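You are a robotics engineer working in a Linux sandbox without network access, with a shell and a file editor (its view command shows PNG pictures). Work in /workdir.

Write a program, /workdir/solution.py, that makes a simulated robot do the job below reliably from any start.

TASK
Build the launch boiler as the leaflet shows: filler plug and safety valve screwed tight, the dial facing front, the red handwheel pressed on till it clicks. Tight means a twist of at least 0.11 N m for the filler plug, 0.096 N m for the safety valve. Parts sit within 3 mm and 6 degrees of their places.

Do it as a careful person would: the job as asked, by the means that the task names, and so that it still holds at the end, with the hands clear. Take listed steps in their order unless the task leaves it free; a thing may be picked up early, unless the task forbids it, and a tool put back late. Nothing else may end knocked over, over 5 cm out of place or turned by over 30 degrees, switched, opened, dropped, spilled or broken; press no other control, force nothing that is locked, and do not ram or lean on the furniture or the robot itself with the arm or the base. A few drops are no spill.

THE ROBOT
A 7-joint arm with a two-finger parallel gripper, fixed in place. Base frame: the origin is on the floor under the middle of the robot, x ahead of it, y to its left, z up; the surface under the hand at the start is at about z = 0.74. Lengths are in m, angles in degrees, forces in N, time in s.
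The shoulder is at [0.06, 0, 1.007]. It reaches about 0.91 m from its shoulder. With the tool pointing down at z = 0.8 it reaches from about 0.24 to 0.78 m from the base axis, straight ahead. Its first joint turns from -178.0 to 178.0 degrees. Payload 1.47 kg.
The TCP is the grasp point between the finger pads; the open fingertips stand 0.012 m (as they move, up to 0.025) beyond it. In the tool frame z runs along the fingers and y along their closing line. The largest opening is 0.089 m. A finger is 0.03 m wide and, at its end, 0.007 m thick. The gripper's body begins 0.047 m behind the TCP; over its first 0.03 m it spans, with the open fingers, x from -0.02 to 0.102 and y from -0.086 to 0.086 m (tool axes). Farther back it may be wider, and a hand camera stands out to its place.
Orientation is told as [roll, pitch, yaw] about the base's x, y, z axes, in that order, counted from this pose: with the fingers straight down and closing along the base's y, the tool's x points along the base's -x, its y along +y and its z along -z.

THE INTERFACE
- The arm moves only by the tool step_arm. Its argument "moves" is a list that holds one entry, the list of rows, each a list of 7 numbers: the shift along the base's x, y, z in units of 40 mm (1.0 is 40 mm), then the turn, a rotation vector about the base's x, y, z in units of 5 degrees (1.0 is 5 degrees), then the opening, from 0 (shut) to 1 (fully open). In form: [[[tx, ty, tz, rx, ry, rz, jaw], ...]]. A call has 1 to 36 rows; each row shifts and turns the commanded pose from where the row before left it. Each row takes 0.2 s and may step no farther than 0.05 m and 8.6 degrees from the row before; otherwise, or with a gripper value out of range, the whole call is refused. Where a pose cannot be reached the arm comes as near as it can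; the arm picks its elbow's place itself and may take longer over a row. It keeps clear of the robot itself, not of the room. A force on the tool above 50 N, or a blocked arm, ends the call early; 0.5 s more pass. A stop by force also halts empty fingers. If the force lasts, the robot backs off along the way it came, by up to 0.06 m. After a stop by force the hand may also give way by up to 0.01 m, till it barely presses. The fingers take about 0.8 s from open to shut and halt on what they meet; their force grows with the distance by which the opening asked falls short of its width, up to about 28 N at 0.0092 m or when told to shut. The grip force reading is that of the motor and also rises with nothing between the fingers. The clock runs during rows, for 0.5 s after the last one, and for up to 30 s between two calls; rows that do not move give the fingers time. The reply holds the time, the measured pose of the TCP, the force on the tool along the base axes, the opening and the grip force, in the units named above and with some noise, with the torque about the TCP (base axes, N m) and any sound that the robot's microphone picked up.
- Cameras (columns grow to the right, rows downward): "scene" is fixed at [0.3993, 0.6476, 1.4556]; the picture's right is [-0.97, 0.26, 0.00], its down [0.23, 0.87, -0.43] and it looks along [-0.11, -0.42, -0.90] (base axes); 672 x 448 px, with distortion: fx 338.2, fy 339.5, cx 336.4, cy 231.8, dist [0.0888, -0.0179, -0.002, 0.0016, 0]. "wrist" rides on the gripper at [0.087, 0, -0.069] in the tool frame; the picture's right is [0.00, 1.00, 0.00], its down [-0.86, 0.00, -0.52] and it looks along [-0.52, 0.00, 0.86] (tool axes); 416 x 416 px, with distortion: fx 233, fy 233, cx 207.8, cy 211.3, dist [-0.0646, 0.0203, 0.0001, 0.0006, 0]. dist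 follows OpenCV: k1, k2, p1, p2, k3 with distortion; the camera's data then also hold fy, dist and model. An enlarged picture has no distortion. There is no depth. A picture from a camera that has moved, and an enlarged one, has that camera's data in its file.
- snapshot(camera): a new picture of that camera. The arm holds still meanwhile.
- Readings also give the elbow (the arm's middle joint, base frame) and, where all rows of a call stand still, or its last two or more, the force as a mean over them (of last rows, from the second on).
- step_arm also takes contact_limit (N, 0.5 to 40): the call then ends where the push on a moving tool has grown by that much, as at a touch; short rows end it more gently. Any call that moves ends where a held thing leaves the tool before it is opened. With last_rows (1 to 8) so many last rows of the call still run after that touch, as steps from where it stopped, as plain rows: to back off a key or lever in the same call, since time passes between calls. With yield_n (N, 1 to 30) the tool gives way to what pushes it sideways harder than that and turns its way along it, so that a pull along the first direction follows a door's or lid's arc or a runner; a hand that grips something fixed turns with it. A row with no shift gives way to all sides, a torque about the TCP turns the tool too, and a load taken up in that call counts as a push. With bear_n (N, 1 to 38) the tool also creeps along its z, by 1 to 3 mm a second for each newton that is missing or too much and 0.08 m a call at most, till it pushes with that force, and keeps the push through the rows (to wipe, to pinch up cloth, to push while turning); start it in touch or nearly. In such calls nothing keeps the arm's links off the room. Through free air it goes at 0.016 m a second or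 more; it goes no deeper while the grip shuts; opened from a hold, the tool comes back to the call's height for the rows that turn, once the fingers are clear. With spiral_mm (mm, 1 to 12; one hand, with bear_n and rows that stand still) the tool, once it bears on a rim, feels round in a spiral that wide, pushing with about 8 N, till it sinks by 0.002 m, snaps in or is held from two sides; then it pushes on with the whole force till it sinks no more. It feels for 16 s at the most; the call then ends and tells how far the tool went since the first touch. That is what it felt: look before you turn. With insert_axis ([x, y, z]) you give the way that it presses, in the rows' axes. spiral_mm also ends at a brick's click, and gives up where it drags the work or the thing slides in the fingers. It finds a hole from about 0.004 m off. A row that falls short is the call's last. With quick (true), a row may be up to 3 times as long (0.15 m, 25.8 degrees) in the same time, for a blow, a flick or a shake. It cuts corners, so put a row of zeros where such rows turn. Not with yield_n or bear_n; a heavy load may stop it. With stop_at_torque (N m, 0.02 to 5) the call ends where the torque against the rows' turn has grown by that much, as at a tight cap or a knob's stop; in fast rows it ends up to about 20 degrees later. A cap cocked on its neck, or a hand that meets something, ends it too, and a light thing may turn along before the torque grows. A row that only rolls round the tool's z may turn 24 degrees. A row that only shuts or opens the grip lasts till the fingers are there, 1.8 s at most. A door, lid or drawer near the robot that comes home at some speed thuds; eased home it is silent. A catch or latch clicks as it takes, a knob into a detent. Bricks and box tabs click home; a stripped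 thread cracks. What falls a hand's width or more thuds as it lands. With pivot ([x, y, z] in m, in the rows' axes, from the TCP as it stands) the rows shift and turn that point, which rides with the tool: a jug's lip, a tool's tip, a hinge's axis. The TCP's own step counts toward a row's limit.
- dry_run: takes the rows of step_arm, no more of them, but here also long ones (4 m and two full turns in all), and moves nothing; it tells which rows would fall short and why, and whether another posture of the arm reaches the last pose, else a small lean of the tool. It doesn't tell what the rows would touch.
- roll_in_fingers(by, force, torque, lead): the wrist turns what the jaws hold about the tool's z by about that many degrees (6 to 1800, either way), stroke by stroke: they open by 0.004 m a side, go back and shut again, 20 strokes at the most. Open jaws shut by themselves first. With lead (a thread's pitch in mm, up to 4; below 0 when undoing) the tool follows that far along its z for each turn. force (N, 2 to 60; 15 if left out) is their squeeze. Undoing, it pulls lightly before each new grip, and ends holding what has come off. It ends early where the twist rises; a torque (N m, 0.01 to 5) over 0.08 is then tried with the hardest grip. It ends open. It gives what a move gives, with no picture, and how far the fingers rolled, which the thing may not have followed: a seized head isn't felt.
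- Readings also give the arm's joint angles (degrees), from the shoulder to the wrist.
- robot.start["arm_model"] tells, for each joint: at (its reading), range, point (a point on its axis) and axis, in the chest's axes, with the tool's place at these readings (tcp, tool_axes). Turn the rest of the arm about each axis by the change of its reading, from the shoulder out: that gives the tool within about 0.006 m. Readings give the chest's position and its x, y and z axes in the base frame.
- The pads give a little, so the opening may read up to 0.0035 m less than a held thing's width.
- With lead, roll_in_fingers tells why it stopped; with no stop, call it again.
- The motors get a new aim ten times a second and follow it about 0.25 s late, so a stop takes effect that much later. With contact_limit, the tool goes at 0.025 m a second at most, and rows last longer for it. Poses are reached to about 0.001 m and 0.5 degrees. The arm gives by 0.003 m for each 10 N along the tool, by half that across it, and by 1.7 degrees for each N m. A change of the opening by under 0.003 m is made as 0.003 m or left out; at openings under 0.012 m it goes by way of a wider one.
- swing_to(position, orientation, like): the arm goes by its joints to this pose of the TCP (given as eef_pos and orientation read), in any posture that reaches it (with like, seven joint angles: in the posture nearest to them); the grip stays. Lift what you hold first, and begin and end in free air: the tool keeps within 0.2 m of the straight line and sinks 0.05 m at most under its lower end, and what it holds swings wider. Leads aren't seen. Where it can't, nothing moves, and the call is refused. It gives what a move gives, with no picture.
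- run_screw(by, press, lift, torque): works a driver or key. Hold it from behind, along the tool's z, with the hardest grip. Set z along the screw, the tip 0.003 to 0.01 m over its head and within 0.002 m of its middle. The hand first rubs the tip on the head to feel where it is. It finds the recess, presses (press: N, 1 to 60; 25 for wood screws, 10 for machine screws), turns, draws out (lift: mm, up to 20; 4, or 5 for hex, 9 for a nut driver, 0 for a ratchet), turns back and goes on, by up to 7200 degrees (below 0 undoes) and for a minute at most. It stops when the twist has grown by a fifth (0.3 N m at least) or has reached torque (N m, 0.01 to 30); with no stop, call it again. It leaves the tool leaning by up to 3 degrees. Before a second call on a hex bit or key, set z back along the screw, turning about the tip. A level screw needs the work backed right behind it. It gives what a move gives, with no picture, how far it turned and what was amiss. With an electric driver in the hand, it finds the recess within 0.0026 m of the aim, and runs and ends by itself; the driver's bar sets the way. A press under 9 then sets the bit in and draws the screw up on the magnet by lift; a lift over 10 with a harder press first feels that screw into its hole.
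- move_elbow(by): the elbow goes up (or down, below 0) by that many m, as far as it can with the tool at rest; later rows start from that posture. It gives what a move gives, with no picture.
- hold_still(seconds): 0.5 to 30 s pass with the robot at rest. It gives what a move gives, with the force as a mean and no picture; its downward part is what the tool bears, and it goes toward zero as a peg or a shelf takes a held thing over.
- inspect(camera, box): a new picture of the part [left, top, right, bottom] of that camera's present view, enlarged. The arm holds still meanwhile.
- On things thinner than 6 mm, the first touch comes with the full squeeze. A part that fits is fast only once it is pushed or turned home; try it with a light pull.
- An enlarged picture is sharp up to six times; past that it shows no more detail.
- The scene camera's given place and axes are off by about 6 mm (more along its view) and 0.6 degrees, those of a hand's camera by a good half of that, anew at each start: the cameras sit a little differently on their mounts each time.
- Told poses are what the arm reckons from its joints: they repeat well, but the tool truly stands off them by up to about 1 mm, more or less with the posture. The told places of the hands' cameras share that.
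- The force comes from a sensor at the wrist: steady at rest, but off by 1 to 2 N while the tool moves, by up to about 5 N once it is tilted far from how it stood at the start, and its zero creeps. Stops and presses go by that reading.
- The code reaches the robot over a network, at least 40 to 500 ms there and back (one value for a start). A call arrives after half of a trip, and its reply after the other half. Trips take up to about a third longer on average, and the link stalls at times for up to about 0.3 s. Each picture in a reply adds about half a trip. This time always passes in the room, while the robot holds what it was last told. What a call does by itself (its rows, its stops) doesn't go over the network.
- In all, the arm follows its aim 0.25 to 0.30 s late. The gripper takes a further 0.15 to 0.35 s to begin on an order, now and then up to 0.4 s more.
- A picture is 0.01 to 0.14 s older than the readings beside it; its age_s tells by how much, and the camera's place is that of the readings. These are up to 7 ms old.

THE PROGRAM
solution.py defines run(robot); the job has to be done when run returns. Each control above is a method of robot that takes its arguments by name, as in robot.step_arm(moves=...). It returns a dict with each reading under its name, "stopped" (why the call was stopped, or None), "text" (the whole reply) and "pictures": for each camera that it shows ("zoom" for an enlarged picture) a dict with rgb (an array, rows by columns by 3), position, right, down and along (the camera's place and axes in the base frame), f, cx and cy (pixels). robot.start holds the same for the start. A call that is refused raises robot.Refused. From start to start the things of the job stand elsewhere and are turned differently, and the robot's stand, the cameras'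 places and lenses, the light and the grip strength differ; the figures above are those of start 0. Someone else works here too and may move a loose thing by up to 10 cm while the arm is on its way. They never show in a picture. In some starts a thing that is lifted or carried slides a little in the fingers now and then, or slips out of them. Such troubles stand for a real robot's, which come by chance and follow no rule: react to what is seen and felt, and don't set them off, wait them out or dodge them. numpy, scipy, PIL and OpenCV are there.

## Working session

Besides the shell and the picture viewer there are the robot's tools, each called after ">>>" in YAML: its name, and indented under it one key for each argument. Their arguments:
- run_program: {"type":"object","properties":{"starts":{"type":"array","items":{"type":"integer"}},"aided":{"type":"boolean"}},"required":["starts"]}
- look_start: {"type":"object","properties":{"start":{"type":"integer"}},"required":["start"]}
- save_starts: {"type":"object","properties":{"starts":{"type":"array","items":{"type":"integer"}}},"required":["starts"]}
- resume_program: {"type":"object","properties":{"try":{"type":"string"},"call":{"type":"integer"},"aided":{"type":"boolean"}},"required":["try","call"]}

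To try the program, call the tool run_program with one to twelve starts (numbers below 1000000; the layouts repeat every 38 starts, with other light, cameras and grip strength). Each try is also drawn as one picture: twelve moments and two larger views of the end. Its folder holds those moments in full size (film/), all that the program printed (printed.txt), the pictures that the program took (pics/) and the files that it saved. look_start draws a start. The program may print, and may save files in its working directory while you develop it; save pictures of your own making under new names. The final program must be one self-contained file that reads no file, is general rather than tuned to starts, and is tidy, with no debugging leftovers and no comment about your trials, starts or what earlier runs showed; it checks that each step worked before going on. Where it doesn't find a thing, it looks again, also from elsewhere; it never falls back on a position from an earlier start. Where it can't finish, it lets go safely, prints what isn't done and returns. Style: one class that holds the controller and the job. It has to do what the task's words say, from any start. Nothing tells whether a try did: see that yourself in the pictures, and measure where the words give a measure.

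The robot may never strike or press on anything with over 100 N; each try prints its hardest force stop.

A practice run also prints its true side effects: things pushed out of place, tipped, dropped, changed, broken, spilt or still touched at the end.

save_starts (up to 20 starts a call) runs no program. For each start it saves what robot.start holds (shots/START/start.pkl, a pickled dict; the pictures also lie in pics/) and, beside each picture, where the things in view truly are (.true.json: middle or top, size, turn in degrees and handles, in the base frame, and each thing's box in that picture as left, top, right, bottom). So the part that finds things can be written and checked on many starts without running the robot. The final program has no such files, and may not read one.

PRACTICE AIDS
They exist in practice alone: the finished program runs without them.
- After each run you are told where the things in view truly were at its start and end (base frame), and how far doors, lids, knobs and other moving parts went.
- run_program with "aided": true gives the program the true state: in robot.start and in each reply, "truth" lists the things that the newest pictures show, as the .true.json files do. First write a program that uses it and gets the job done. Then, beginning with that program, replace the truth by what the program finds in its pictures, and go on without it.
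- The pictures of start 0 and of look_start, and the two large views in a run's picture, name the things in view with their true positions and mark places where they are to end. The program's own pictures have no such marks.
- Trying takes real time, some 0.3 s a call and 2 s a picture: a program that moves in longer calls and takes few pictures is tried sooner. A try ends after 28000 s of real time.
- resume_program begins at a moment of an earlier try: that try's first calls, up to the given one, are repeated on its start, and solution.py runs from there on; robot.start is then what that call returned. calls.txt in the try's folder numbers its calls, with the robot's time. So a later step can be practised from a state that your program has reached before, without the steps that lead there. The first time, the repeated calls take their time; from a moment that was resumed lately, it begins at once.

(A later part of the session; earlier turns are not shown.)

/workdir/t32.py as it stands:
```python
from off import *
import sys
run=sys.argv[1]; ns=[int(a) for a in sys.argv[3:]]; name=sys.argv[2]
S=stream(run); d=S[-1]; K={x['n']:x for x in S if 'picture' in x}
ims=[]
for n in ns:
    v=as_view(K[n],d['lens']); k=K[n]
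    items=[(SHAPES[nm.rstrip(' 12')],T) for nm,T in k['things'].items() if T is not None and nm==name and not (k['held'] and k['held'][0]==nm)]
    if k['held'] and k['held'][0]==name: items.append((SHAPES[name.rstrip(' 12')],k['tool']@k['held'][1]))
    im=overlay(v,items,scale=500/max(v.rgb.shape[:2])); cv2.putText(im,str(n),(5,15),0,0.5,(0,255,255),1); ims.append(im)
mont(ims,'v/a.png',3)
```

```bash
cd /workdir && cat src/37_search.py; cat src/10_geometry.py
```

```text
def sphere(count):
    k = np.arange(count) + 0.5
    z, a = 1 - 2 * k / count, k * np.pi * (3 - 5 ** 0.5)
    return np.c_[np.sqrt(1 - z * z) * np.cos(a), np.sqrt(1 - z * z) * np.sin(a), z]


SIGHTS = sphere(300)
PAINTS = ('brass', 'copper', 'black', 'white', 'red', 'steel')


@lru_cache(None)
def attitudes(kind):
    """The turns in which a loose part is looked for."""
    if not KINDS[kind].round:
        ups = [Z, Y, -Y, X, -X, -Z, *sphere(44), *[(turn(Z, a) @ turn(X, 14))[:3, 2] for a in range(0, 360, 60)]]
        yaws = range(0, 360, 15) if kind == 'dial' else range(0, 360 if kind == 'barrel' else 180, 9)
        return np.array([(turn(Z, yaw) @ swing(up, Z))[:3, :3] for up in ups for yaw in yaws])
    level = [turn(Z, a)[:3, 0] for a in range(0, 360, 10)]
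    return np.array([swing(Z, axis)[:3, :3] for axis in (Z, -Z, *level, *sphere(170))])


@lru_cache(None)
def template(kind, sight):
    """Edge points, their tangents, skin points and their paints, as a part shows them from one side."""
    shape = SHAPES[kind]
    eye = shape.middle + 400 * SIGHTS[sight]
    points, tangents = visible_edges(shape, eye)
    facing = np.flatnonzero(shape.skin_normals @ SIGHTS[sight] > 0.35)
    facing = facing[np.linspace(0, len(facing) - 1, 120).astype(int)]
    facing = facing[~hidden(shape, eye, shape.skin[facing])]
    facing = facing[np.linspace(0, len(facing) - 1, 30).astype(int)]
    some = np.linspace(0, len(points) - 1, 70).astype(int)
    return (points[some] - shape.middle, tangents[some], shape.skin[facing] - shape.middle,
            np.array([PAINTS.index(paint) for paint in shape.skin_paints[facing]]))


def patch_about(view, centre, half=110, scale=0.8):
    """A cut-out that faces the centre: the strength of its edges in eight directions, and its paints."""
    sight = unit(view.T[:3, 3] - centre)
    right = unit(np.cross(sight, view.T[:3, 1]))
    axes = np.array([right, np.cross(right, sight)])
    steps = np.arange(-half, half + 1) * scale
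    pixels = project(view, centre + np.stack(np.meshgrid(steps, steps), -1) @ axes)
    tones, seen = sample(view.tones, pixels), sample(open_pixels(view), pixels)
    gx, gy = (cv2.Sobel(tones, -1, *order, scale=0.25) for order in ((1, 0), (0, 1)))
    a, b = (gx * gx - gy * gy).sum(2), 2 * (gx * gy).sum(2)
    strength = np.hypot(a, b) ** 0.5
    merit = seen * strength ** 2 / (strength ** 2 + 0.1 ** 2) * (strength > 0.6 * cv2.dilate(strength, np.ones((3, 3))))
    normal = np.arctan2(b, a)
    edges = [merit * np.maximum(0, -np.cos(normal - k * np.pi / 4)) ** 2 for k in range(8)]
    return SimpleNamespace(sight=sight, axes=axes / scale, half=half, scale=scale, edges=np.array(edges, np.float32),
                           paints=sample(view.paints, pixels).transpose(2, 0, 1) * seen)


def search(kind, centre, lifts, patches, count=3):
    """The best few poses of a part near the centre, with its lowest point at one of the given heights."""
    shape, turns = SHAPES[kind], attitudes(kind)
    step = max(1.6, shape.reach / 11)
    grid = np.arange(-6, 7) * step
    shifts = np.array([(x, y, z - centre[2]) for x in grid for y in grid for z in lifts if np.hypot(x, y) < 6.3 * step])
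    stand = -((shape.cloud[::3] - shape.middle) @ turns[:, 2].T).min(0)
    total = 0
    for patch in patches:
        size, blur = 2 * patch.half + 1, 2 * round(0.4 * step / patch.scale) + 1
        maps = np.array([cv2.blur(cv2.dilate(e, np.ones((blur, blur))), (blur, blur)) for e in patch.edges] + list(patch.paints))
        seen = [template(kind, sight) for sight in ((patch.sight @ turns) @ SIGHTS.T).argmax(1)]
        points, tangents, skin, paints = (np.array(one) for one in zip(*seen))
        flat = np.einsum('ij,njk->nki', patch.axes, turns)
        along = tangents @ flat
        layers = np.c_[np.rint(np.arctan2(along[..., 1], along[..., 0]) * 8 / np.pi).astype(int) % 8, 8 + paints]
        pixels = np.concatenate([points, skin], 1) @ flat + stand[:, None, None] * patch.axes[:, 2] + patch.half
        index = layers * size * size + np.rint(pixels).astype(int) @ (1, size)
        offsets = np.rint(shifts @ patch.axes.T).astype(int) @ (1, size)
        maps = packed(maps)
        values = np.array([maps.take(row[:, None] + offsets, mode='clip') for row in index])
        total = total + values[:, :70].mean(1, dtype=np.float32) + 0.5 * values[:, 70:].mean(1, dtype=np.float32)
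    found, best = [], total.max(1)
    for _ in range(count):
        n = best.argmax()
        middle = centre + shifts[total[n].argmax()] + Z * stand[n]
        found.append((best[n] / 255 / len(patches), pose(middle, turns[n]) @ pose(-shape.middle)))
        alike = turns[:, :, 2] @ turns[n][:, 2] > 0.88
        if not KINDS[kind].round:
            alike &= turns[:, :, 0] @ turns[n][:, 0] > 0.88
        best[alike] = 0
    return found


def wood_tone(views, board):
    """The board's colour, against which all other colours are judged."""
    spots = moved(board, [(x, y, 0) for x in range(-320, 410, 8) for y in range(-195, 105, 8)])
    tones = np.vstack([sample(view.tones, project(view, spots[in_sight(view, spots)])[None])[0] for view in views])
    return np.median(tones[tones[:, 0] > np.median(tones[:, 0]) - 0.15], axis=0)


def paint_maps(view, wood):
    """How much each pixel looks like each of the PAINTS."""
    light, red, yellow = tints(view, wood)
    not_green, scarlet = expit((red + 0.32) / 0.03), expit((red - 2 * yellow - 0.8) / 0.1)
    return np.dstack([packed(expit((yellow - 0.15) / 0.04) * expit((yellow + 0.15 - red) / 0.05)),
                      packed(expit((red - 0.25) / 0.05) * expit((red - yellow - 0.08) / 0.05) * (1 - scarlet)),
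                      packed(expit((-0.68 - light) / 0.08) * expit((0.02 - yellow) / 0.04) * not_green),
                      packed(expit((-0.13 - yellow) / 0.035) * expit((light + 0.12) / 0.08) * not_green),
                      packed(scarlet), packed(np.full_like(light, 0.6))])


def paint_layers(views, frame, xs, ys):
    """At a few heights over the frame, how well the views agree on each paint."""
    layers = {}
    for height in (-5, 7, 19):
        total, count = 0, 0
        for view in views:
            shares, seen = top_view(view, frame @ shift(z=height), xs, ys, view.paints, view.open)
            eye = moved(inverse(frame), view.T[:3, 3])
            weight = np.float32(seen * view.f ** 2 / ((xs - eye[0]) ** 2 + (ys[:, None] - eye[1]) ** 2 + eye[2] ** 2))[..., None]
            total, count = total + weight * np.log(shares + 0.08), count + weight
        layers[height] = np.exp((total - 0.75) / (count + 0.3)) - 0.08
    return layers


def blobs(layers, xs, ys, kind):
    """The places, best first, at which a patch of the part's paint and size stands out; a mirroring part may be anywhere."""
    if KINDS[kind].paint == 'steel':
        return np.array([(x, y, 15) for x in np.arange(xs[0] + 25, xs[-1], 50) for y in np.arange(ys[0] + 25, ys[-1], 50)])
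    size = max(3.5, SHAPES[kind].reach / 4) / (xs[1] - xs[0])
    planes = [layer[..., PAINTS.index(KINDS[kind].paint)] for layer in layers.values()]
    peaks = np.array([cv2.GaussianBlur(p, (0, 0), size) - 0.8 * cv2.GaussianBlur(p, (0, 0), 2 * size + 7) for p in planes])
    best = peaks.max(0)
    rows, columns = np.nonzero((best > 0.02) & (best >= cv2.dilate(best, np.ones((9, 9)))))
    return np.c_[xs[columns], ys[rows], np.array(list(layers))[peaks.argmax(0)[rows, columns]]][np.argsort(-best[rows, columns])]


def paint_match(shape, T, view):
    """How well the model's paints agree with the picture, and how much of them lies just outside its outline."""
    eye = moved(inverse(T), view.T[:3, 3])
    front = np.flatnonzero(np.einsum('ij,ij->i', shape.normals, shape.faces[:, 0] - eye) < 0)
    front = front[np.argsort(-np.linalg.norm(shape.faces[front].mean(1) - eye, axis=1))]
    scale = np.linalg.norm(eye - shape.middle) / view.f / 0.5
    corners = project(view, moved(T, shape.faces[front])) * scale
    low = corners.min((0, 1)) - 12
    labels = np.full(np.ceil(corners.max((0, 1)) + 12 - low).astype(int)[::-1], 255, np.uint8)
    for face, paint in zip(np.rint(corners - low).astype(np.int32), shape.paints[front]):
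        cv2.fillConvexPoly(labels, face, PAINTS.index(paint))
    pixels = (np.stack(np.meshgrid(*map(np.arange, labels.shape[::-1])), -1) + low) / scale
    paints, seen = sample(view.paints, pixels), sample(open_pixels(view), pixels) > 0.9
    away = cv2.distanceTransform((labels == 255).astype(np.uint8), cv2.DIST_L2, 3)
    inside, round_it = seen & (away == 0), seen & (away > 3) & (away < 9)
    if inside.sum() < 30 or round_it.sum() < 30:
        return None
    return paints[inside, labels[inside]].mean(), paints[round_it, np.bincount(labels[inside]).argmax()].mean()


def rate(kind, T, views):
    """How well a pose explains the views: the share of edges found, the paints, and the worth of it all."""
    shape = SHAPES[kind]
    support, count = edge_support(shape, T, views)
    matches = [m for m in (paint_match(shape, T, view) for view in views) if m is not None]
    inside, outside = np.mean(matches, axis=0) if matches else (0, 0)
    worth = max(0, support - 0.3) * count / len(views) * (inside - outside + 0.1)
    return SimpleNamespace(kind=kind, T=T, views=views, support=support, inside=inside, outside=outside, worth=worth)


def has_its_paint(one, margin):
    """Whether a rated pose stands out by the part's paint; a mirroring part has none and must show more of its edges."""
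    return one.support > 0.5 if KINDS[one.kind].paint == 'steel' else one.inside > max(0.35, one.outside + margin)


def fitted(kind, T, views, *how, **options):
    """The rated result of a fit; the views themselves stay as they are."""
    views = [SimpleNamespace(**vars(view)) for view in views]
    return rate(kind, fit(SHAPES[kind], T, views, *how, **options), views)


def best_views(views, centre, count=3):
    corners = centre + np.array([(0, 0, 0), (20, 20, 10), (-20, 20, 10), (20, -20, 10), (-20, -20, 10)])
    clear = [view for view in views if in_sight(view, corners).sum() >= 4]
    return sorted(clear, key=lambda view: np.linalg.norm(view.T[:3, 3] - centre) / view.f)[:count]


def about_middle(kind, T, step):
    return T @ about(SHAPES[kind].middle, step)


def polished(kind, T, views, reaches=(3, 2, 1.2, 0.7)):
    """The best of the fits that start from the pose, from its mirror poses and from poses a little off."""
    shape = SHAPES[kind]
    along = np.eye(3)[(shape.high - shape.low).argmax()] * shape.reach / 7
    steps = [np.eye(4), turn(X, 180), pose(along), pose(-along), swing(Z, T[2, :3] * np.sign(T[2, 2] + 1e-6))]
    steps += [turn(Z, a) for a in {'valve': (15, 30, 45), 'dial': (180,)}.get(kind, ())]
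    fits = [fitted(kind, about_middle(kind, T, step), views, (4, *reaches), (8, 8, 8, 15, 15, 15)) for step in steps]
    return max(fits, key=lambda one: one.worth)


def sightings(kind, places, views, board):
    """Rated poses of a part near the places, best first."""
    rough = []
    for place in places:
        own = best_views(views, place)
        if len(own) > 1:
            patches = [patch_about(view, place) for view in own]
            spot = moved(inverse(board), place)
            by_bedplate = np.maximum(SHAPES['bedplate'].low - spot, spot - SHAPES['bedplate'].high)[:2].max() < 25
            lifts = board[2, 3] + np.arange(-BOARD_THICKNESS, 29 if by_bedplate else 9, 4)
            rough += [(score, T, own) for score, T in search(kind, place, lifts, patches)]
    rough.sort(key=lambda one: -one[0])
    rated = [fitted(kind, T, own, (5, 3, 2, 1.2, 0.7), (6, 6, 6, 12, 12, 12)) for _, T, own in rough[:12]]
    return sorted(rated, key=lambda one: -one.worth)


def overlap(shape, T, other, other_T):
    """The share of a shape's skin that lies in another's bounds."""
    p = moved(inverse(other_T) @ T, shape.skin)
    return ((p > other.low) & (p < other.high)).all(1).mean()


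def find_parts(kinds, views, board, xs, ys, known):
    """Finds as many of the parts as the views show, the most telling ones first."""
    kinds, found = list(kinds), []
    for least in (0.5, 0.42):
        solids = known + [(SHAPES[one.kind], one.T) for one in found]
        masked = [SimpleNamespace(**{**vars(view), 'open': uncovered(view, solids, 3) & open_pixels(view)}) for view in views]
        layers = paint_layers(masked, board, xs, ys)
        candidates = [one for kind in set(kinds) for one in sightings(
            kind, moved(board, blobs(layers, xs, ys, kind)[:KINDS[kind].rivals]), masked if kind == 'shield' else views, board)]
        for one in sorted(candidates, key=lambda one: -one.worth):
            shape = SHAPES[one.kind]
            taken = [(SHAPES[other.kind], other.T) for other in found] + [solid for solid in known if solid[0] is shape]
            if one.kind in kinds and has_its_paint(one, 0.1) and not any(
                    max(overlap(shape, one.T, *other), overlap(*other, shape, one.T)) > 0.25 for other in taken):
                one = max(one, polished(one.kind, one.T, one.views), key=lambda one: one.worth)
                if one.support > least:
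                    found.append(one)
                    kinds.remove(one.kind)
                    for view in views:
                        view.blockers.append((shape, one.T))
        if not kinds:
            break
    return found
"""Builds the launch boiler of the leaflet.

Every part has a small solid model. Poses are found by fitting the models' edges to pictures
of the hand camera, grips are chosen by testing the hand against the models, and each part is
looked at before it is taken, while it is held and after it is set in.
Lengths are in mm and angles in degrees; poses are 4 x 4 matrices.
"""
from collections import Counter
from functools import lru_cache
from types import SimpleNamespace

import cv2
import numpy as np
from scipy.spatial import cKDTree
from scipy.spatial.transform import Rotation
from scipy.special import expit

X, Y, Z = np.eye(3)
CORNERS = np.array(list(np.ndindex(2, 2, 2)), bool)


# ------------------------------------------------------------------ poses

def unit(v):
    v = np.asarray(v, float)
    return v / np.maximum(np.linalg.norm(v, axis=-1, keepdims=True), 1e-12)


def pose(position=(0, 0, 0), rotation=None):
    T = np.eye(4)
    T[:3, 3] = position
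    if rotation is not None:
        T[:3, :3] = rotation
    return T


def shift(x=0.0, y=0.0, z=0.0):
    return pose((x, y, z))


def turn(axis, degrees):
    return pose(rotation=cv2.Rodrigues(unit(axis) * np.radians(degrees))[0])


def inverse(T):
    return pose(-T[:3, :3].T @ T[:3, 3], T[:3, :3].T)


def moved(T, points):
    return np.asarray(points) @ T[:3, :3].T + T[:3, 3]


def rotation_vector(R):
    return Rotation.from_matrix(R[:3, :3]).as_rotvec(degrees=True)


def angle_between(a, b):
    return float(np.degrees(np.arccos(np.clip(unit(a) @ unit(b), -1, 1))))


def heading(v):
    return float(np.degrees(np.arctan2(v[1], v[0])))


def swing(a, b):
    """The shortest turn that takes direction a to direction b."""
    axis = np.cross(a, b)
    if np.linalg.norm(axis) < 1e-9:
        axis = np.cross(a, X if abs(unit(a)[0]) < 0.9 else Y)
    return turn(axis, angle_between(a, b))


def nudged(T, step):
    """T after a small shift (mm) and turn (radians) along its own axes."""
    return T @ pose(step[:3], cv2.Rodrigues(np.array(step[3:6], float))[0])


def departure(start, T):
    """The step that nudges the start to T."""
    away = inverse(start) @ T
    return np.r_[away[:3, 3], np.radians(rotation_vector(away))]


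def apart(a, b):
    """How far two poses are apart, in mm or degrees, whichever is more."""
    step = departure(a, b)
    return max(np.linalg.norm(step[:3]), np.degrees(np.linalg.norm(step[3:])))


def about(point, T):
    """The turn T, made about a point."""
    return pose(point) @ T @ pose(-np.asarray(point))


# ------------------------------------------------------------------ solids

def lathe(profile, paint, frame=np.eye(4), smooth=()):
    """A solid of revolution; the profile's (radius, height) points run from the bottom outward and up."""
    profile = np.array(profile, float)
    around = np.linspace(0, 2 * np.pi, 17)
    rings = np.stack([np.outer(profile[:, 0], np.cos(around)), np.outer(profile[:, 0], np.sin(around)),
                      np.outer(profile[:, 1], np.ones(17))], -1)
    faces = np.stack([rings[:-1, :-1], rings[:-1, 1:], rings[1:, 1:], rings[1:, :-1]], 2).reshape(-1, 4, 3)
    points, tangents = [np.zeros((0, 3))], [np.zeros((0, 3))]
    for index, (radius, height) in enumerate(profile):
        if radius > 0 and index not in smooth:
            a = np.linspace(0, 2 * np.pi, max(12, int(radius * 3.5)), endpoint=False)
            points.append(np.c_[radius * np.cos(a), radius * np.sin(a), 0 * a + height])
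            tangents.append(np.c_[-np.sin(a), np.cos(a), 0 * a])
    flanks = [np.zeros((0, 4))]
    for a, b in zip(profile[:-1], profile[1:]):
        if b[1] > a[1]:
            count = max(1, round(np.linalg.norm(b - a) / 1.8))
            share = (np.arange(count)[:, None] + 0.5) / count
            flanks.append(np.c_[a + share * (b - a), np.tile(unit(b - a), (count, 1))])
    return SimpleNamespace(faces=moved(frame, faces), points=moved(frame, np.vstack(points)), paint=paint,
                           tangents=np.vstack(tangents) @ frame[:3, :3].T, flanks=np.vstack(flanks), frame=frame)


def prism(outline, low, high, paint, frame=np.eye(4), smooth=(), fan=None, spacing=1.8):
    """An anticlockwise outline drawn out along z; all of the outline is in sight of the point `fan`."""
    outline = np.array(outline, float)
    fan = outline.mean(0) if fan is None else fan
    faces, lines = [], []
    for index, (a, b) in enumerate(zip(outline, np.roll(outline, -1, 0))):
        a0, b0, a1, b1 = [*a, low], [*b, low], [*a, high], [*b, high]
        faces.append([a0, b0, b1, a1])
        lines += [(a0, b0), (a1, b1)] + ([] if index in smooth else [(a0, a1)])
        if len(outline) > 4:
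            faces += [[a1, b1, [*fan, high], [*fan, high]], [b0, a0, [*fan, low], [*fan, low]]]
    if len(outline) == 4:
        faces += [[[*p, high] for p in outline], [[*p, low] for p in outline[::-1]]]
    points, tangents = [], []
    for a, b in np.array(lines, float):
        count = max(1, round(np.linalg.norm(b - a) / spacing))
        points.append(a + (np.arange(count)[:, None] + 0.5) / count * (b - a))
        tangents.append(np.tile(unit(b - a), (count, 1)))
    return SimpleNamespace(faces=moved(frame, np.array(faces, float)), points=moved(frame, np.vstack(points)),
                           tangents=np.vstack(tangents) @ frame[:3, :3].T, flanks=(), paint=paint)


def block(xs, ys, zs, paint, spacing=1.8):
    (x0, x1), (y0, y1), (z0, z1) = sorted(xs), sorted(ys), sorted(zs)
    return prism([(x0, y0), (x1, y0), (x1, y1), (x0, y1)], z0, z1, paint, spacing=spacing)


def rod(a, b, radius, paint):
    a, b = np.array(a, float), np.array(b, float)
    length = np.linalg.norm(b - a)
    return lathe([(radius, 0), (radius, length)], paint, pose(a) @ swing(Z, b - a), smooth=(0, 1))


def hexagon(flats, low, high, paint, frame=np.eye(4)):
    a = np.radians(np.arange(0, 360, 60))
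    return prism(np.c_[np.cos(a), np.sin(a)] * flats / 3 ** 0.5, low, high, paint, frame)


def model(*solids, grain=2.5):
    """Solids joined to a thing: faces, sharp edges, round flanks and points spread over its skin."""
    faces = np.vstack([s.faces for s in solids])
    normals = unit(np.cross(faces[:, 2] - faces[:, 0], faces[:, 3] - faces[:, 1]))
    paints = np.concatenate([[s.paint] * len(s.faces) for s in solids])
    skin, owner = [], []
    for index, (a, b, c, d) in enumerate(faces):
        spans = np.linalg.norm([b - a + c - d, d - a + c - b], axis=1) / 2
        u, v = (((np.arange(n) + 0.5) / n) for n in np.maximum(1, np.round(spans / grain)).astype(int))
        u, v = u[:, None, None], v[None, :, None]
        skin.append(((a + u * (b - a)) * (1 - v) + (d + u * (c - d)) * v).reshape(-1, 3))
        owner += [index] * len(skin[-1])
    skin, points = np.vstack(skin), np.vstack([s.points for s in solids])
    low, high = faces.reshape(-1, 3).min(0), faces.reshape(-1, 3).max(0)
    return SimpleNamespace(faces=faces, normals=normals, paints=paints, points=points, rounds=[s for s in solids if len(s.flanks)],
                           tangents=np.vstack([s.tangents for s in solids]), skin=skin, skin_normals=normals[owner],
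                           skin_paints=paints[owner], cloud=np.vstack([skin, points]), low=low, high=high,
                           middle=(low + high) / 2, reach=float(np.linalg.norm(faces - (low + high) / 2, axis=2).max()))


def hidden(shape, eye, points, slack=0.8):
    """Which of the points the shape hides from the eye; both are in the shape's frame."""
    depth = np.einsum('ij,ij->i', shape.normals, shape.faces[:, 0] - eye)
    front = depth < 0
    corners = shape.faces[front] - eye
    walls = np.cross(np.roll(corners, -1, 1), corners).astype(np.float32)
    length = np.linalg.norm(points - eye, axis=1)
    rays = ((points - eye) / length[:, None]).astype(np.float32).T
    hit = (shape.normals[front] / depth[front, None]).astype(np.float32) @ rays > 1 / (length - slack).astype(np.float32)
    for k in range(4):
        hit &= walls[:, k] @ rays >= 0
    return hit.any(0)


def visible_edges(shape, eye, most=600):
    """Points and tangents of the shape's edges and outlines that are in sight of the eye."""
    points, tangents = [shape.points], [shape.tangents]
    for solid in shape.rounds:
        e = moved(inverse(solid.frame), eye)
        r, z, dr, dz = solid.flanks.T
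        cosine = (r - dr / dz * (z - e[2])) / max(np.hypot(e[0], e[1]), 1e-6)
        seen = abs(cosine) < 1
        for side in (1, -1):
            a = np.arctan2(e[1], e[0]) + side * np.arccos(cosine[seen])
            points.append(moved(solid.frame, np.c_[r[seen] * np.cos(a), r[seen] * np.sin(a), z[seen]]))
            tangents.append(np.c_[dr[seen] * np.cos(a), dr[seen] * np.sin(a), dz[seen]] @ solid.frame[:3, :3].T)
    points, tangents = np.vstack(points), np.vstack(tangents)
    if len(points) > 2 * most:
        some = np.linspace(0, len(points) - 1, 2 * most).astype(int)
        points, tangents = points[some], tangents[some]
    seen = ~hidden(shape, eye, points)
    return points[seen], tangents[seen]
```

```bash
cd /workdir && for s in 116 117 119 121 146; do echo "=== $s"; cut -c1-190 runs/020_start$s/log.txt | grep -v '] lower' | grep -B5 -A1 -E '^(the (fingers|arm|w|s|p|v|d|f)|no place)' | grep -v -E 'sits|assembly|== done' | head -42; done
```

```text
=== 116
[688 1478s p131] located wheel (428.4 -3.4 -0.7 | 179.5 -131.4 124.8) s0.81 i0.87 o0.02 moved 1.5
[688 1478s p131] plan wheel final cost 1.5 pitch 0 w32 open 45/45 tip [-10.    0.   -2.5] lean 0 0
[692 1492s p132] hover (428.4 -3.3 -0.5 | 179.6 -130.6 124.8) s0.84 last 0.91
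[697 1500s p132] grip w20.7 of 32.0 1.0 [ 0.6 -0.4  2.8] [0.3 0.1]
the fingers missed the wheel
[706 1521s p135] located wheel (428.0 0.7 -0.8 | 179.6 171.7 -147.4) s0.85 i0.89 o0.03 moved 9.8
[706 1521s p135] plan wheel final cost 1.6 pitch 8 w32 open 45/45 tip [-10.8   0.   -1.2] lean 7 7
[710 1536s p136] hover (427.9 0.8 -0.7 | 179.9 60.0 -147.4) s0.86 last 0.89
[716 1546s p136] grip w20.7 of 32.0 0.4 [ 0.  -0.1  2.5] [ 0.2 -0.2]
the fingers missed the wheel
[725 1566s p139] located wheel (428.5 6.8 -0.8 | 179.7 -171.7 -179.0) s0.85 i0.89 o0.03 moved 10.8
[725 1566s p139] plan wheel final cost 1.8 pitch 15 w32 open 45/45 tip [-9.5  0.  -0.3] lean 15 15
[729 1581s p140] hover (428.1 6.9 -0.5 | 179.9 -26.0 -179.0) s0.88 last 0.93
[734 1589s p140] grip w19.6 of 32.0 0.1 [-0.3  0.5  2.4] [ 0.1 -0.3]
the fingers missed the wheel
[744 1610s p143] located wheel (429.2 14.3 -0.7 | 179.6 -167.0 -150.6) s0.86 i0.90 o0.04 moved 11.7
[744 1610s p143] plan wheel final cost 1.9 pitch 0 w32 open 45/45 tip [ 8.   0.  -2.5] lean 0 0
[748 1619s p144] hover (429.5 14.1 -0.3 | 179.6 178.6 -150.6) s0.84 last 0.82
[754 1630s p144] stopped: stopped in row 4: the held thing left the tool; the commanded pose is now the measured one [0.4 0.1 1.2]
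[754 1630s p144] grip w19.6 of 32.0 0.7 [0.4 0.1 1.2] [0.1 0. ]
the fingers missed the wheel
[763 1654s p147] located wheel (430.0 18.6 -0.7 | 179.8 -161.2 102.9) s0.87 i0.91 o0.03 moved 9.5
=== 117
[651 1402s p128] located wheel (377.0 -26.9 11.5 | 179.8 -118.2 43.9) s0.94 i0.92 o0.03 moved 3.0
[651 1402s p128] plan wheel final cost 1.9 pitch 0 w32 open 45/45 tip [ 0.   0.  -0.5] lean 0 0
[655 1417s p129] hover (377.0 -26.9 11.5 | 179.8 -122.0 43.9) s0.68 last 0.19
the wheel is no longer there
[672 1446s p132] found wheel (340.5 25.9 2.6 | 0.8 143.9 46.7) s0.57 i0.90 o0.02
=== 119
[118 240s p36] located wick 1 (-252.2 117.7 -11.3 | 0.5 -79.8 45.0) s0.82 i0.57 o0.00 moved 0.6
[118 240s p36] plan wick 1 final cost 5.1 pitch 22 w12 open 25/25 tip [-12.8   0.   13.8] lean 23 23
[122 255s p37] hover (-252.2 117.7 -11.3 | 0.6 -80.5 45.0) s0.61 last 0.24
the wick 1 is no longer there
no place to look from
[180 324s p50] found wick (-196.1 141.1 -11.9 | 2.4 -48.3 45.0) s0.75 i0.44 o0.01
=== 121
[351 602s p80] located shield 2 (-243.6 -102.3 1.4 | 0.2 -143.0 -0.0) s0.71 i0.60 o0.60 moved 1.6
[351 602s p80] plan shield 2 final cost 0.8 pitch 0 w4 open 17/17 tip [ 0.  0. 25.] lean 0 0
[355 610s p81] hover (-243.6 -101.8 1.4 | 0.2 -163.9 -0.0) s0.75 last 0.94
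[357 613s p81] stopped: stopped in row 5: the force on the tool changed by as much as was asked; the commanded pose now lies on the row's line, as far along as the tool got [ 0.2 -0.5  0.2]
the fingers met something on the way to the shield 2
[364 632s p84] located shield 2 (-243.9 -102.4 1.2 | 0.3 -132.5 0.1) s0.72 i0.60 o0.60 moved 0.7
--
[459 798s p100] located plug (220.5 -0.4 12.0 | 89.4 129.5 40.3) s0.89 i0.79 o0.06 moved 1.4
[459 798s p100] plan plug via cost 11.7 pitch 90 w22 open 35/35 tip [-4.  0. 11.] lean 15 70
[463 811s p101] hover (221.1 -0.2 11.9 | 89.5 129.2 39.7) s0.88 last 0.89
[465 814s p101] stopped: stopped in row 5: the force on the tool changed by as much as was asked; the commanded pose now lies on the row's line, as far along as the tool got [ 0.2 -1.3  0.2]
the fingers met something on the way to the plug
[472 831s p104] located plug (220.5 -0.5 12.1 | 89.2 129.4 40.4) s0.88 i0.79 o0.06 moved 0.7
[472 831s p104] plan plug via cost 11.9 pitch 90 w22 open 35/35 tip [-4.  0. 11.] lean 15 70
[475 842s p105] hover (221.1 -0.4 12.2 | 89.7 129.1 39.5) s0.87 last 0.91
[478 846s p105] stopped: stopped in row 3: the force on the tool changed by as much as was asked; the commanded pose now lies on the row's line, as far along as the tool got [ 0.6 -1.1  0.3]
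the fingers met something on the way to the plug
[485 863s p108] located plug (220.6 -0.6 12.0 | 89.6 129.3 37.9) s0.87 i0.79 o0.06 moved 0.6
[485 863s p108] plan plug via cost 2.6 pitch 82 w22 open 35/35 tip [-4.2  0.   0.4] lean 7 8
[488 886s p109] hover (220.8 -0.5 12.2 | 89.7 129.1 38.1) s0.88 last 0.93
[491 891s p109] stopped: stopped in row 7: the force on the tool changed by as much as was asked; the commanded pose now lies on the row's line, as far along as the tool got [ 0.  -0.8 -0.7]
the fingers met something on the way to the plug
[498 915s p112] located plug (220.6 -0.5 12.0 | 89.7 129.2 -51.4) s0.88 i0.78 o0.06 moved 0.3
=== 146
[167 318s p41] located wick 1 (351.1 -103.1 1.1 | 1.1 -17.6 45.1) s0.89 i0.52 o0.00 moved 26.3
[167 318s p41] plan wick 1 final cost 2.7 pitch 0 w12 open 25/25 tip [0. 0. 8.] lean 1 0
[170 337s p41] travel: None 8.6 [ 26.  20. -10. 118.   6.  42. -18.] [ 16.  20.   0. 119.   1.  41. -15.]
[174 345s p41] travel: None 7.9 [ 16.  19.  -0. 119.   1.  42. -15.] [ 16.  20.   0. 119.   1.  41. -15.]
[178 353s p41] travel: None 7.6 [ 15.  19.   1. 118.   1.  42. -15.] [ 16.  20.   0. 119.   1.  41. -15.]
the arm did not get there: it fell short
[184 373s p44] located wick 1 (349.5 -104.2 17.5 | 178.1 165.5 40.2) s0.88 i0.47 o0.00 moved 2.2
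[184 373s p44] plan wick 1 final cost 3.0 pitch 8 w12 open 25/25 tip [0.1 0.  8.9] lean 6 7
[188 398s p45] hover (349.6 -104.1 17.4 | 177.9 165.6 40.2) s0.77 last 0.60
[190 401s p45] stopped: stopped in row 5: the force on the tool changed by as much as was asked; the commanded pose now lies on the row's line, as far along as the tool got [-0.6 -0.2 -0.1]
the fingers met something on the way to the wick 1
[197 419s p48] located wick 1 (349.4 -103.9 1.0 | 2.0 -25.6 160.1) s0.87 i0.50 o0.00 moved 0.4
[197 419s p48] plan wick 1 final cost 3.1 pitch 0 w12 open 25/25 tip [0. 0. 8.] lean 2 0
[200 440s p48] travel: None 8.6 [ 21.  19.  -5. 119.   5.  42. -13.] [ 16.  20.   0. 119.   3.  41. -11.]
[204 448s p48] travel: None 8.0 [ 15.  19.   1. 119.   2.  42. -11.] [ 16.  20.   0. 119.   3.  41. -11.]
[208 456s p48] travel: None 8.1 [ 14.  19.   2. 119.   2.  42. -11.] [ 16.  20.   0. 119.   3.  41. -11.]
the arm did not get there: it fell short
[214 476s p51] located wick 1 (346.0 -105.8 1.1 | 1.4 -8.8 40.4) s0.89 i0.46 o0.00 moved 3.9
```

```bash
cd /workdir && head -c 1500 runs/020_start146/calls.txt; echo; sed -n '166,180p' runs/020_start146/calls.txt | cut -c1-400; echo; sed -n '354,359p;463,466p' runs/020_start121/calls.txt | cut -c1-400; grep -h 'travel:' runs/0{18,19,20}*/log.txt | grep -v 'no clear' | cut -c1-200
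```

```text
1 0.2 s inspect
2 9.3 s step_arm
3 13.1 s step_arm
4 13.3 s inspect
5 13.9 s inspect
6 16.4 s step_arm
7 16.6 s inspect
8 17.0 s inspect
9 21.7 s step_arm
10 21.9 s inspect
11 22.3 s inspect
12 27.8 s step_arm
13 28.0 s inspect
14 28.4 s inspect
15 31.0 s step_arm
16 31.4 s inspect
17 31.7 s inspect
18 36.2 s step_arm
19 36.5 s inspect
20 36.8 s inspect
21 39.3 s step_arm
22 39.5 s inspect
23 42.2 s step_arm
24 42.4 s inspect
25 42.7 s inspect
26 49.5 s step_arm
27 49.7 s inspect
28 50.1 s inspect
29 50.4 s inspect
30 50.8 s inspect
31 51.1 s inspect
32 51.4 s inspect
33 52.0 s inspect
34 55.5 s step_arm
35 55.8 s inspect
36 56.1 s inspect
37 56.4 s inspect
38 56.8 s inspect
39 57.2 s inspect
40 57.5 s inspect
41 58.0 s inspect
42 61.5 s step_arm
43 61.8 s inspect
44 62.1 s inspect
45 62.4 s inspect
46 62.8 s inspect
47 63.1 s inspect
48 63.5 s inspect
49 64.0 s inspect
50 72.1 s step_arm
51 74.1 s step_arm
52 74.3 s inspect
53 74.7 s inspect
54 75.0 s inspect
55 75.3 s inspect
56 75.6 s inspect
57 75.9 s inspect
58 76.5 s inspect
59 80.2 s step_arm
60 80.4 s inspect
61 80.7 s inspect
62 81.1 s inspect
63 81.5 s inspect
64 81.8 s inspect
65 82.1 s inspect
66 82.6 s inspect
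67 86.0 s step_arm
68 86.2 s inspect
69 86.6 s inspect
70 87.1 s inspect
71 87.4 s inspect
72 87.8 s inspect
73 123.5 s step_arm
74 123.7 s inspect
75 124.1 s inspect
76 132.2 s step_arm
77 135.6 s step_arm
78 135.8 s inspect
79 140.8 s step_arm
80 147.6 s step_arm
81 147.9 s inspect
82 149.1 s step_arm
83 
166 318.1 s step_arm
167 318.3 s inspect
168 329.3 s step_arm
169 335.3 s step_arm
170 336.9 s step_arm
171 339.2 s step_arm
172 340.4 s swing_to
173 343.6 s step_arm
174 345.2 s step_arm
175 347.6 s step_arm
176 348.6 s swing_to
177 351.8 s step_arm
178 353.3 s step_arm
179 358.6 s step_arm
180 358.8 s inspect

354 610.3 s step_arm
355 610.3 s inspect
356 611.2 s step_arm
357 612.9 s step_arm
358 614.4 s step_arm
359 622.3 s step_arm
463 810.9 s inspect
464 811.8 s step_arm
465 813.6 s step_arm
466 814.9 s step_arm
[299 621s p66] travel: None 5.4 [ 70.  31. -26. 101.  17.  52.  -8.] [ 47.  27.   0. 102.   0.  51.   2.]
[822 1624s p148] travel: None 11.8 [-43. -46.  72. 134.  27.  78. 115.] [ 40. -11.  -1. 134. -11.  74. 151.]
[1246 2627s p212] travel: None 14.9 [ 65.  54.  -3.  44.   2.  82. 132.] [ 64.  56.  -0.  37.  -0.  86. 133.]
[637 1093s p108] travel: None 6.9 [  36.   20.   -2.  126.  -51.   19. -132.] [  39.   19.   -5.  126.  -50.   19. -132.]
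[793 1338s p119] travel: None 5.8 [  16.   45.   28.   90.   51.   70. -124.] [  33.   42.    4.   88.   65.   80. -129.]
[1283 2269s p195] travel: None 5.1 [ 67.  47. -13.  39.   2. 101. 134.] [ 62.  46.  -0.  41.  -7. 101. 137.]
[818 1761s p153] travel: None 15.0 [80. 49. -3. 60. -8. 54. 31.] [ 79.  48.  -1.  59. -11.  55.  32.]
[439 823s p94] travel: None 5.0 [ 44.  26. -14. 110.  10.  47.  53.] [ 31.  25.   0. 110.   1.  46.  60.]
[733 1564s p141] travel: None 13.5 [ 84.  48.   9.  60. -27.  67.  78.] [ 90.  48.  -1.  57. -19.  68.  74.]
[1020 2068s p205] travel: None 5.1 [  53.    1.   13.  112.  -15.   62. -111.] [  67.   -0.   -1.  113.  -15.   61. -111.]
[751 1555s p142] travel: None 15.2 [ 65.  54.  -3.  45.   2.  82. 133.] [ 64.  56.  -0.  39.  -0.  86. 133.]
[788 1796s p156] travel: None 14.1 [ 88.  52.   5.  57. -36.  66.  85.] [ 92.  52.  -2.  54. -29.  67.  81.]
[799 1638s p157] travel: None 10.4 [ 37.  54.  20.  50. -25.  85. 125.] [ 46.  53.  -1.  48.  -9.  84. 118.]
[461 944s p96] travel: None 5.1 [  19.   29.   -0.  101.  -20.   42. -110.] [  20.   30.   -2.  100.  -20.   42. -111.]
[753 1745s p142] travel: None 12.1 [ 25.   0.  48. 125. -17.  69. 138.] [ 73.  -0.  -1. 123. -16.  71. 137.]
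[729 1743s p140] travel: None 14.1 [ 75.  44.  15.  66. -32.  66.  80.] [ 85.  44.  -1.  64. -20.  66.  75.]
[727 1581s p141] travel: None 13.1 [ 77.  55.   9.  45. -27.  85. 104.] [ 81.  56.  -1.  41. -19.  87. 101.]
[312 673s p77] travel: None 5.1 [ 69.  67. -55.  49.  24.  64.  60.] [ 47.  59.  -2.  46. -29.  66.  79.]
[170 337s p41] travel: None 8.6 [ 26.  20. -10. 118.   6.  42. -18.] [ 16.  20.   0. 119.   1.  41. -15.]
[174 345s p41] travel: None 7.9 [ 16.  19.  -0. 119.   1.  42. -15.] [ 16.  20.   0. 119.   1.  41. -15.]
[178 353s p41] travel: None 7.6 [ 15.  19.   1. 118.   1.  42. -15.] [ 16.  20.   0. 119.   1.  41. -15.]
[200 440s p48] travel: None 8.6 [ 21.  19.  -5. 119.   5.  42. -13.] [ 16.  20.   0. 119.   3.  41. -11.]
[204 448s p48] travel: None 8.0 [ 15.  19.   1. 119.   2.  42. -11.] [ 16.  20.   0. 119.   3.  41. -11.]
[208 456s p48] travel: None 8.1 [ 14.  19.   2. 119.   2.  42. -11.] [ 16.  20.   0. 119.   3.  41. -11.]
[850 1880s p165] travel: None 13.8 [ 83.  48.  10.  56. -28.  81. 108.] [ 89.  49.  -1.  54. -19.  82. 103.]grep: runs/018*/log.txt: No such file or directory
```

```bash
cd /workdir && cut -c1-190 runs/020_start146/log.txt | grep -v '] lower' | sed -n '/done burner/,/done wick 1/p'; cut -c1-190 runs/020_start119/log.txt | grep -v '] lower' | sed -n '/done burner/,/done wick 1/p'
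```

```text
[116 205s p33] == done burner cpu 56
[121 220s p36] located wick 1 (-334.1 -10.1 -4.8 | 89.9 -179.7 90.2) s0.88 i0.62 o0.00 moved 1.6
[121 220s p36] plan wick 1 via cost 7.6 pitch 90 w12 open 25/25 tip [-5.  0. 20.] lean 0 66
[124 230s p37] hover (-334.0 -9.6 -5.0 | 90.3 -179.9 90.4) s0.91 last 0.94
[132 243s p37] grip w12.0 of 12.0 24.3 [-0.5 -0.5 -0.3] [0.1 0.1]
[137 259s p38] pitch? s0.92 vs 0.88 (-0.0 0.1 -1.1 | 0.1 2.1 0.0)
[137 259s p38] in hand s0.88 (0.1 0.5 -0.3 | -0.0 0.0 -0.0)
[138 262s p38] stopped: stopped in row 3: the force on the tool changed by as much as was asked; the commanded pose now lies on the row's line, as far along as the tool got [-0.5 -0.8  0.2]
[167 318s p41] located wick 1 (351.1 -103.1 1.1 | 1.1 -17.6 45.1) s0.89 i0.52 o0.00 moved 26.3
[167 318s p41] plan wick 1 final cost 2.7 pitch 0 w12 open 25/25 tip [0. 0. 8.] lean 1 0
[170 337s p41] travel: None 8.6 [ 26.  20. -10. 118.   6.  42. -18.] [ 16.  20.   0. 119.   1.  41. -15.]
[174 345s p41] travel: None 7.9 [ 16.  19.  -0. 119.   1.  42. -15.] [ 16.  20.   0. 119.   1.  41. -15.]
[178 353s p41] travel: None 7.6 [ 15.  19.   1. 118.   1.  42. -15.] [ 16.  20.   0. 119.   1.  41. -15.]
the arm did not get there: it fell short
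[184 373s p44] located wick 1 (349.5 -104.2 17.5 | 178.1 165.5 40.2) s0.88 i0.47 o0.00 moved 2.2
[184 373s p44] plan wick 1 final cost 3.0 pitch 8 w12 open 25/25 tip [0.1 0.  8.9] lean 6 7
[188 398s p45] hover (349.6 -104.1 17.4 | 177.9 165.6 40.2) s0.77 last 0.60
[190 401s p45] stopped: stopped in row 5: the force on the tool changed by as much as was asked; the commanded pose now lies on the row's line, as far along as the tool got [-0.6 -0.2 -0.1]
the fingers met something on the way to the wick 1
[197 419s p48] located wick 1 (349.4 -103.9 1.0 | 2.0 -25.6 160.1) s0.87 i0.50 o0.00 moved 0.4
[197 419s p48] plan wick 1 final cost 3.1 pitch 0 w12 open 25/25 tip [0. 0. 8.] lean 2 0
[200 440s p48] travel: None 8.6 [ 21.  19.  -5. 119.   5.  42. -13.] [ 16.  20.   0. 119.   3.  41. -11.]
[204 448s p48] travel: None 8.0 [ 15.  19.   1. 119.   2.  42. -11.] [ 16.  20.   0. 119.   3.  41. -11.]
[208 456s p48] travel: None 8.1 [ 14.  19.   2. 119.   2.  42. -11.] [ 16.  20.   0. 119.   3.  41. -11.]
the arm did not get there: it fell short
[214 476s p51] located wick 1 (346.0 -105.8 1.1 | 1.4 -8.8 40.4) s0.89 i0.46 o0.00 moved 3.9
[214 476s p51] plan wick 1 final cost 3.4 pitch 8 w12 open 25/25 tip [0.1 0.  8.9] lean 6 7
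[218 500s p52] hover (345.9 -105.8 1.2 | 1.8 -2.7 40.4) s0.78 last 0.60
[226 512s p52] grip w12.0 of 12.0 23.8 [-0.8 -0.7  1.9] [ 1.  -0.2]
[231 526s p53] pitch? s0.88 vs 0.76 (-0.5 0.2 1.6 | -0.1 2.7 0.0)
[231 526s p53] in hand s0.88 (-0.5 0.2 1.6 | -0.1 2.7 0.0)
[232 526s p54] assembly [ 0.4 -0.6  0.3] yaw -0.00 bedplate [-0. -0. -0.] s0.53 n385 burner [0.3 0.3 0. ] s0.70 n457
[243 544s p54] seated (-1.4 0.4 0.6 | -0.0 0.3 0.1) [-0.3 -1.   3.6]
[251 562s p55] assembly [-0.6  0.7 -0.7] yaw -0.00 bedplate [-0. -0. -0.] s0.64 n604 burner [-0.2  0.1  0. ] s0.69 n427
[252 562s p56] sits wick 1 s0.93 n52 best 0.93 (0.0 -0.0 -0.0 | 0.0 0.0 -0.0)
[252 562s p56] == done wick 1 cpu 107
[112 220s p33] == done burner cpu 48
[118 240s p36] located wick 1 (-252.2 117.7 -11.3 | 0.5 -79.8 45.0) s0.82 i0.57 o0.00 moved 0.6
[118 240s p36] plan wick 1 final cost 5.1 pitch 22 w12 open 25/25 tip [-12.8   0.   13.8] lean 23 23
[122 255s p37] hover (-252.2 117.7 -11.3 | 0.6 -80.5 45.0) s0.61 last 0.24
the wick 1 is no longer there
no place to look from
[180 324s p50] found wick (-196.1 141.1 -11.9 | 2.4 -48.3 45.0) s0.75 i0.44 o0.01
[186 351s p53] located wick 1 (-195.4 140.0 -11.2 | 0.2 -8.0 45.0) s0.89 i0.52 o0.00 moved 1.2
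[186 351s p53] plan wick 1 final cost 4.4 pitch 22 w12 open 25/25 tip [-12.8   0.   13.8] lean 23 23
[189 368s p54] hover (-195.8 139.9 -11.0 | 0.3 -70.5 45.0) s0.89 last 0.90
[196 380s p54] grip w12.1 of 12.0 28.6 [-0.1  1.6  0.1] [-0.3 -0. ]
[200 389s p55] in hand s0.93 (-0.1 -0.2 -0.3 | -0.1 -0.0 -0.0)
[201 389s p56] assembly [-0.4  0.1  0.5] yaw 0.01 bedplate [ 0. -0.  0.] s0.61 n408 burner [-0.2  0.5  0. ] s0.71 n310
[214 411s p56] seated (-0.1 0.2 0.7 | 0.1 -0.2 0.2) [-0.6 -1.8  3.8]
[221 421s p57] assembly [-0.  -0.3 -0.6] yaw -0.00 bedplate [ 0. -0. -0.] s0.63 n607 burner [-0.1  0.1 -0. ] s0.71 n420
[222 421s p58] sits wick 1 s0.87 n52 best 0.87 (0.2 0.3 0.0 | -1.1 -0.1 0.5)
[222 421s p58] == done wick 1 cpu 69
```

```bash
cd /workdir && cp solution.py /tmp/sol_020.py && cat > solution.py <<'E'
def run(robot):
    s = robot.start
    print({k: s[k] for k in ('eef_pos', 'orientation', 'joint angles')})
    print(s['text'][:900])
    for row in ([0,0,-0.25,0,0,0,0.28], [0.25,0,0,0,0,0,0.28], [-0.25,0,0,0,0,0,0.28], [0,0.25,0,0,0,0,0.28], [0,-0.25,0,0,0,0,0.28], [0,0,0,0,0,1.6,0.28], [0,0,0,0,0,-1.6,0.28]):
        print(row, robot.dry_run(moves=[[row]])['text'][:500])
    r = robot.step_arm(moves=[[[0,0,-0.2,0,0,0,0.28], [0,0,0,0,0,0,0.28], [0,0,0,0,0,0,0.28]]])
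    print(r['text'][:900])
E
```

```text
(no output)
```

>>> resume_program:
  try: "020_start146"
  call: 170

```text
start 146: the program ran to its end; ended at 340 s after 8 calls; force stops 0; side effects: lb dome is still touched; picture: runs/021_start146/film.png
truly, at the start (base frame, m): spirit burner middle [0.249, 0.725, 0.764], turned -103.0 degrees; ceramic wick middle [0.124, 0.702, 0.746], turned -135.0 degrees; black boiler saddle middle [0.289, 0.607, 0.781], turned -45.0 degrees; pierced side shield middle [0.127, 0.566, 0.777], turned -45.0 degrees; ceramic wick middle [0.202, 0.455, 0.76], turned -86.0 degrees; black boiler saddle middle [0.247, 0.648, 0.781], turned -45.0 degrees; pierced side shield middle [0.164, 0.602, 0.777], turned -45.0 degrees; copper boiler barrel middle [0.3, 0.332, 0.793], turned -45.0 degrees; brass steam dome middle [0.564, 0.134, 0.773], turned 90.0 degrees; pressure dial middle [0.568, 0.238, 0.778], turned -45.0 degrees; black funnel middle [0.443, 0.257, 0.792], turned -124.0 degrees; copper funnel top middle [0.518, 0.216, 0.762], turned -92.0 degrees; oil separator middle [0.192, 0.658, 0.783], turned -164.0 degrees; black separator top middle [0.426, 0.106, 0.759], turned -34.0 degrees; copper exhaust bend middle [0.465, 0.139, 0.777], turned -45.0 degrees; filler plug middle [0.529, 0.32, 0.763], turned -10.0 degrees
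truly, at the end (base frame, m): spirit burner middle [0.372, 0.467, 0.776], turned 135.0 degrees; ceramic wick middle [0.534, 0.154, 0.76], turned -129.0 degrees; black boiler saddle middle [0.289, 0.607, 0.781], turned -45.0 degrees; pierced side shield middle [0.127, 0.566, 0.777], turned -45.0 degrees; ceramic wick middle [0.202, 0.455, 0.76], turned -86.0 degrees; black boiler saddle middle [0.247, 0.648, 0.781], turned -45.0 degrees; pierced side shield middle [0.164, 0.602, 0.777], turned -45.0 degrees; copper boiler barrel middle [0.3, 0.332, 0.793], turned -45.0 degrees; brass steam dome middle [0.555, 0.15, 0.773], turned 91.0 degrees; pressure dial middle [0.568, 0.238, 0.778], turned -45.0 degrees; black funnel middle [0.443, 0.257, 0.792], turned -124.0 degrees; copper funnel top middle [0.518, 0.216, 0.762], turned -92.0 degrees; oil separator middle [0.192, 0.658, 0.783], turned -164.0 degrees; black separator top middle [0.426, 0.106, 0.758], turned -34.0 degrees; copper exhaust bend middle [0.465, 0.139, 0.777], turned -45.0 degrees; filler plug middle [0.529, 0.32, 0.763], turned -10.0 degrees
{'eef_pos': [0.553, 0.1426, 0.8181], 'orientation': [-0.4, 0.9, -150.4], 'joint angles': [25.8, 19.7, -10.3, 118.5, 6.1, 41.5, -18.0]}
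time: 336.9
eef_pos: [0.553, 0.1426, 0.8181]
orientation: [-0.4, 0.9, -150.4]
wrist_force: [1.2, -1.2, 10.1]
mean force: [1.36, -1.5, 10.01]
ft_torque: [-0.09, -0.29, 0.04]
width: 0.0256
grasp_force: 0.9
joint angles: [25.8, 19.7, -10.3, 118.5, 6.1, 41.5, -18.0]
elbow: [0.197, 0.056, 1.2653]
joints allow a turn about the tool's z of: [230.0, -200.0]
chest position: [-0.0, -0.0002, 1.0071]
chest axes: [[1.0, 0.0, 0.0002], [0.0, 1.0, 0.0001], [-0.0002, -0.0001, 1.0]]
[0, 0, -0.25, 0, 0, 0, 0.28] every row is in reach
[0.25, 0, 0, 0, 0, 0, 0.28] every row is in reach
[-0.25, 0, 0, 0, 0, 0, 0.28] every row is in reach
[0, 0.25, 0, 0, 0, 0, 0.28] every row is in reach
[0, -0.25, 0, 0, 0, 0, 0.28] every row is in reach
[0, 0, 0, 0, 0, 1.6, 0.28] every row is in reach
[0, 0, 0, 0, 0, -1.6, 0.28] every row is in reach
time: 339.8
eef_pos: [0.5503, 0.1429, 0.806]
orientation: [-0.9, 0.3, -150.3]
wrist_force: [1.7, -0.9, 3.6]
mean force: [0.93, -2.34, 9.22]
ft_torque: [0.13, -0.05, 0.01]
width: 0.0275
grasp_force: 0.9
joint angles: [25.4, 21.0, -9.8, 118.6, 6.9, 40.7, -18.7]
elbow: [0.202, 0.058, 1.262]
joints allow a turn about the tool's z of: [230.0, -200.0]
chest position: [0.0001, -0.0001, 1.0071]
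chest axes: [[1.0, 0.0, 0.0], [0.0, 1.0, 0.0], [0.0, 0.0, 1.0]]
```

```bash
cd /workdir && cp /tmp/sol_020.py solution.py; grep -E 'found|gone' runs/020_start146/log.txt | cut -c1-150; python3 t32.py 020_start146 'dome' 38 39 41 42 45 52; for r in runs/019* runs/020*; do echo $r $(sed -n '1,/located/p' $r/log.txt | grep -c found) $(grep -c gone $r/log.txt) $(grep -c found $r/log.txt); done
```

```text
[72 86s p25] found burner (-270.9 96.4 0.2 | 1.4 31.6 121.9) s0.57 i0.80 o0.02
[72 86s p25] found separator top (294.0 -210.4 -5.0 | 31.7 -90.0 48.5) s0.64 i0.88 o0.09
[72 86s p25] found wheel (363.8 -22.8 2.9 | 4.6 10.9 46.1) s0.58 i0.89 o0.02
[72 86s p25] found funnel (198.4 -97.7 1.6 | 0.2 155.0 26.5) s0.72 i0.78 o0.10
[72 86s p25] found separator (-262.7 8.5 -0.1 | 0.4 -69.4 52.5) s0.55 i0.92 o0.03
[72 86s p25] found funnel top (281.4 -73.5 -0.1 | 1.3 -18.2 45.1) s0.64 i0.80 o0.02
[72 86s p25] found valve (237.6 -92.6 2.8 | 0.4 -141.3 52.6) s0.61 i0.83 o0.02
[72 86s p25] found dial (303.9 -22.7 -3.8 | 2.3 179.7 -179.4) s0.60 i0.74 o0.10
[72 86s p25] found plug (221.6 -0.9 11.4 | 87.8 123.5 33.5) s0.58 i0.73 o0.04
[72 86s p25] found wick (-350.3 -9.5 -4.0 | 105.5 1.1 107.4) s0.70 i0.72 o0.03
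[72 86s p25] found wick (-112.5 -128.0 15.6 | 179.4 -49.3 -134.9) s0.65 i0.65 o0.02
[72 86s p25] found dome (-382.1 27.9 -9.5 | 83.2 75.5 -2.8) s0.45 i0.96 o0.54
[694 1543s p140] found dome (375.5 -109.0 1.1 | 0.3 173.3 45.6) s0.69 i0.88 o0.03
runs/019_start107 12 0 12
runs/019_start111 12 0 12
runs/019_start76 12 0 24
runs/019_start77 12 0 14
runs/019_start80 12 0 12
runs/019_start81 12 1 14
runs/019_start93 12 5 22
runs/019_start95 12 0 12
runs/020_start115 12 2 17
runs/020_start116 12 0 12
runs/020_start117 12 0 13
runs/020_start118 12 0 12
runs/020_start119 12 0 13
runs/020_start121 12 0 12
runs/020_start131 12 0 12
runs/020_start133 12 0 13
runs/020_start134 12 0 13
runs/020_start145 12 0 12
runs/020_start146 12 0 13
runs/020_start149 12 5 17
```

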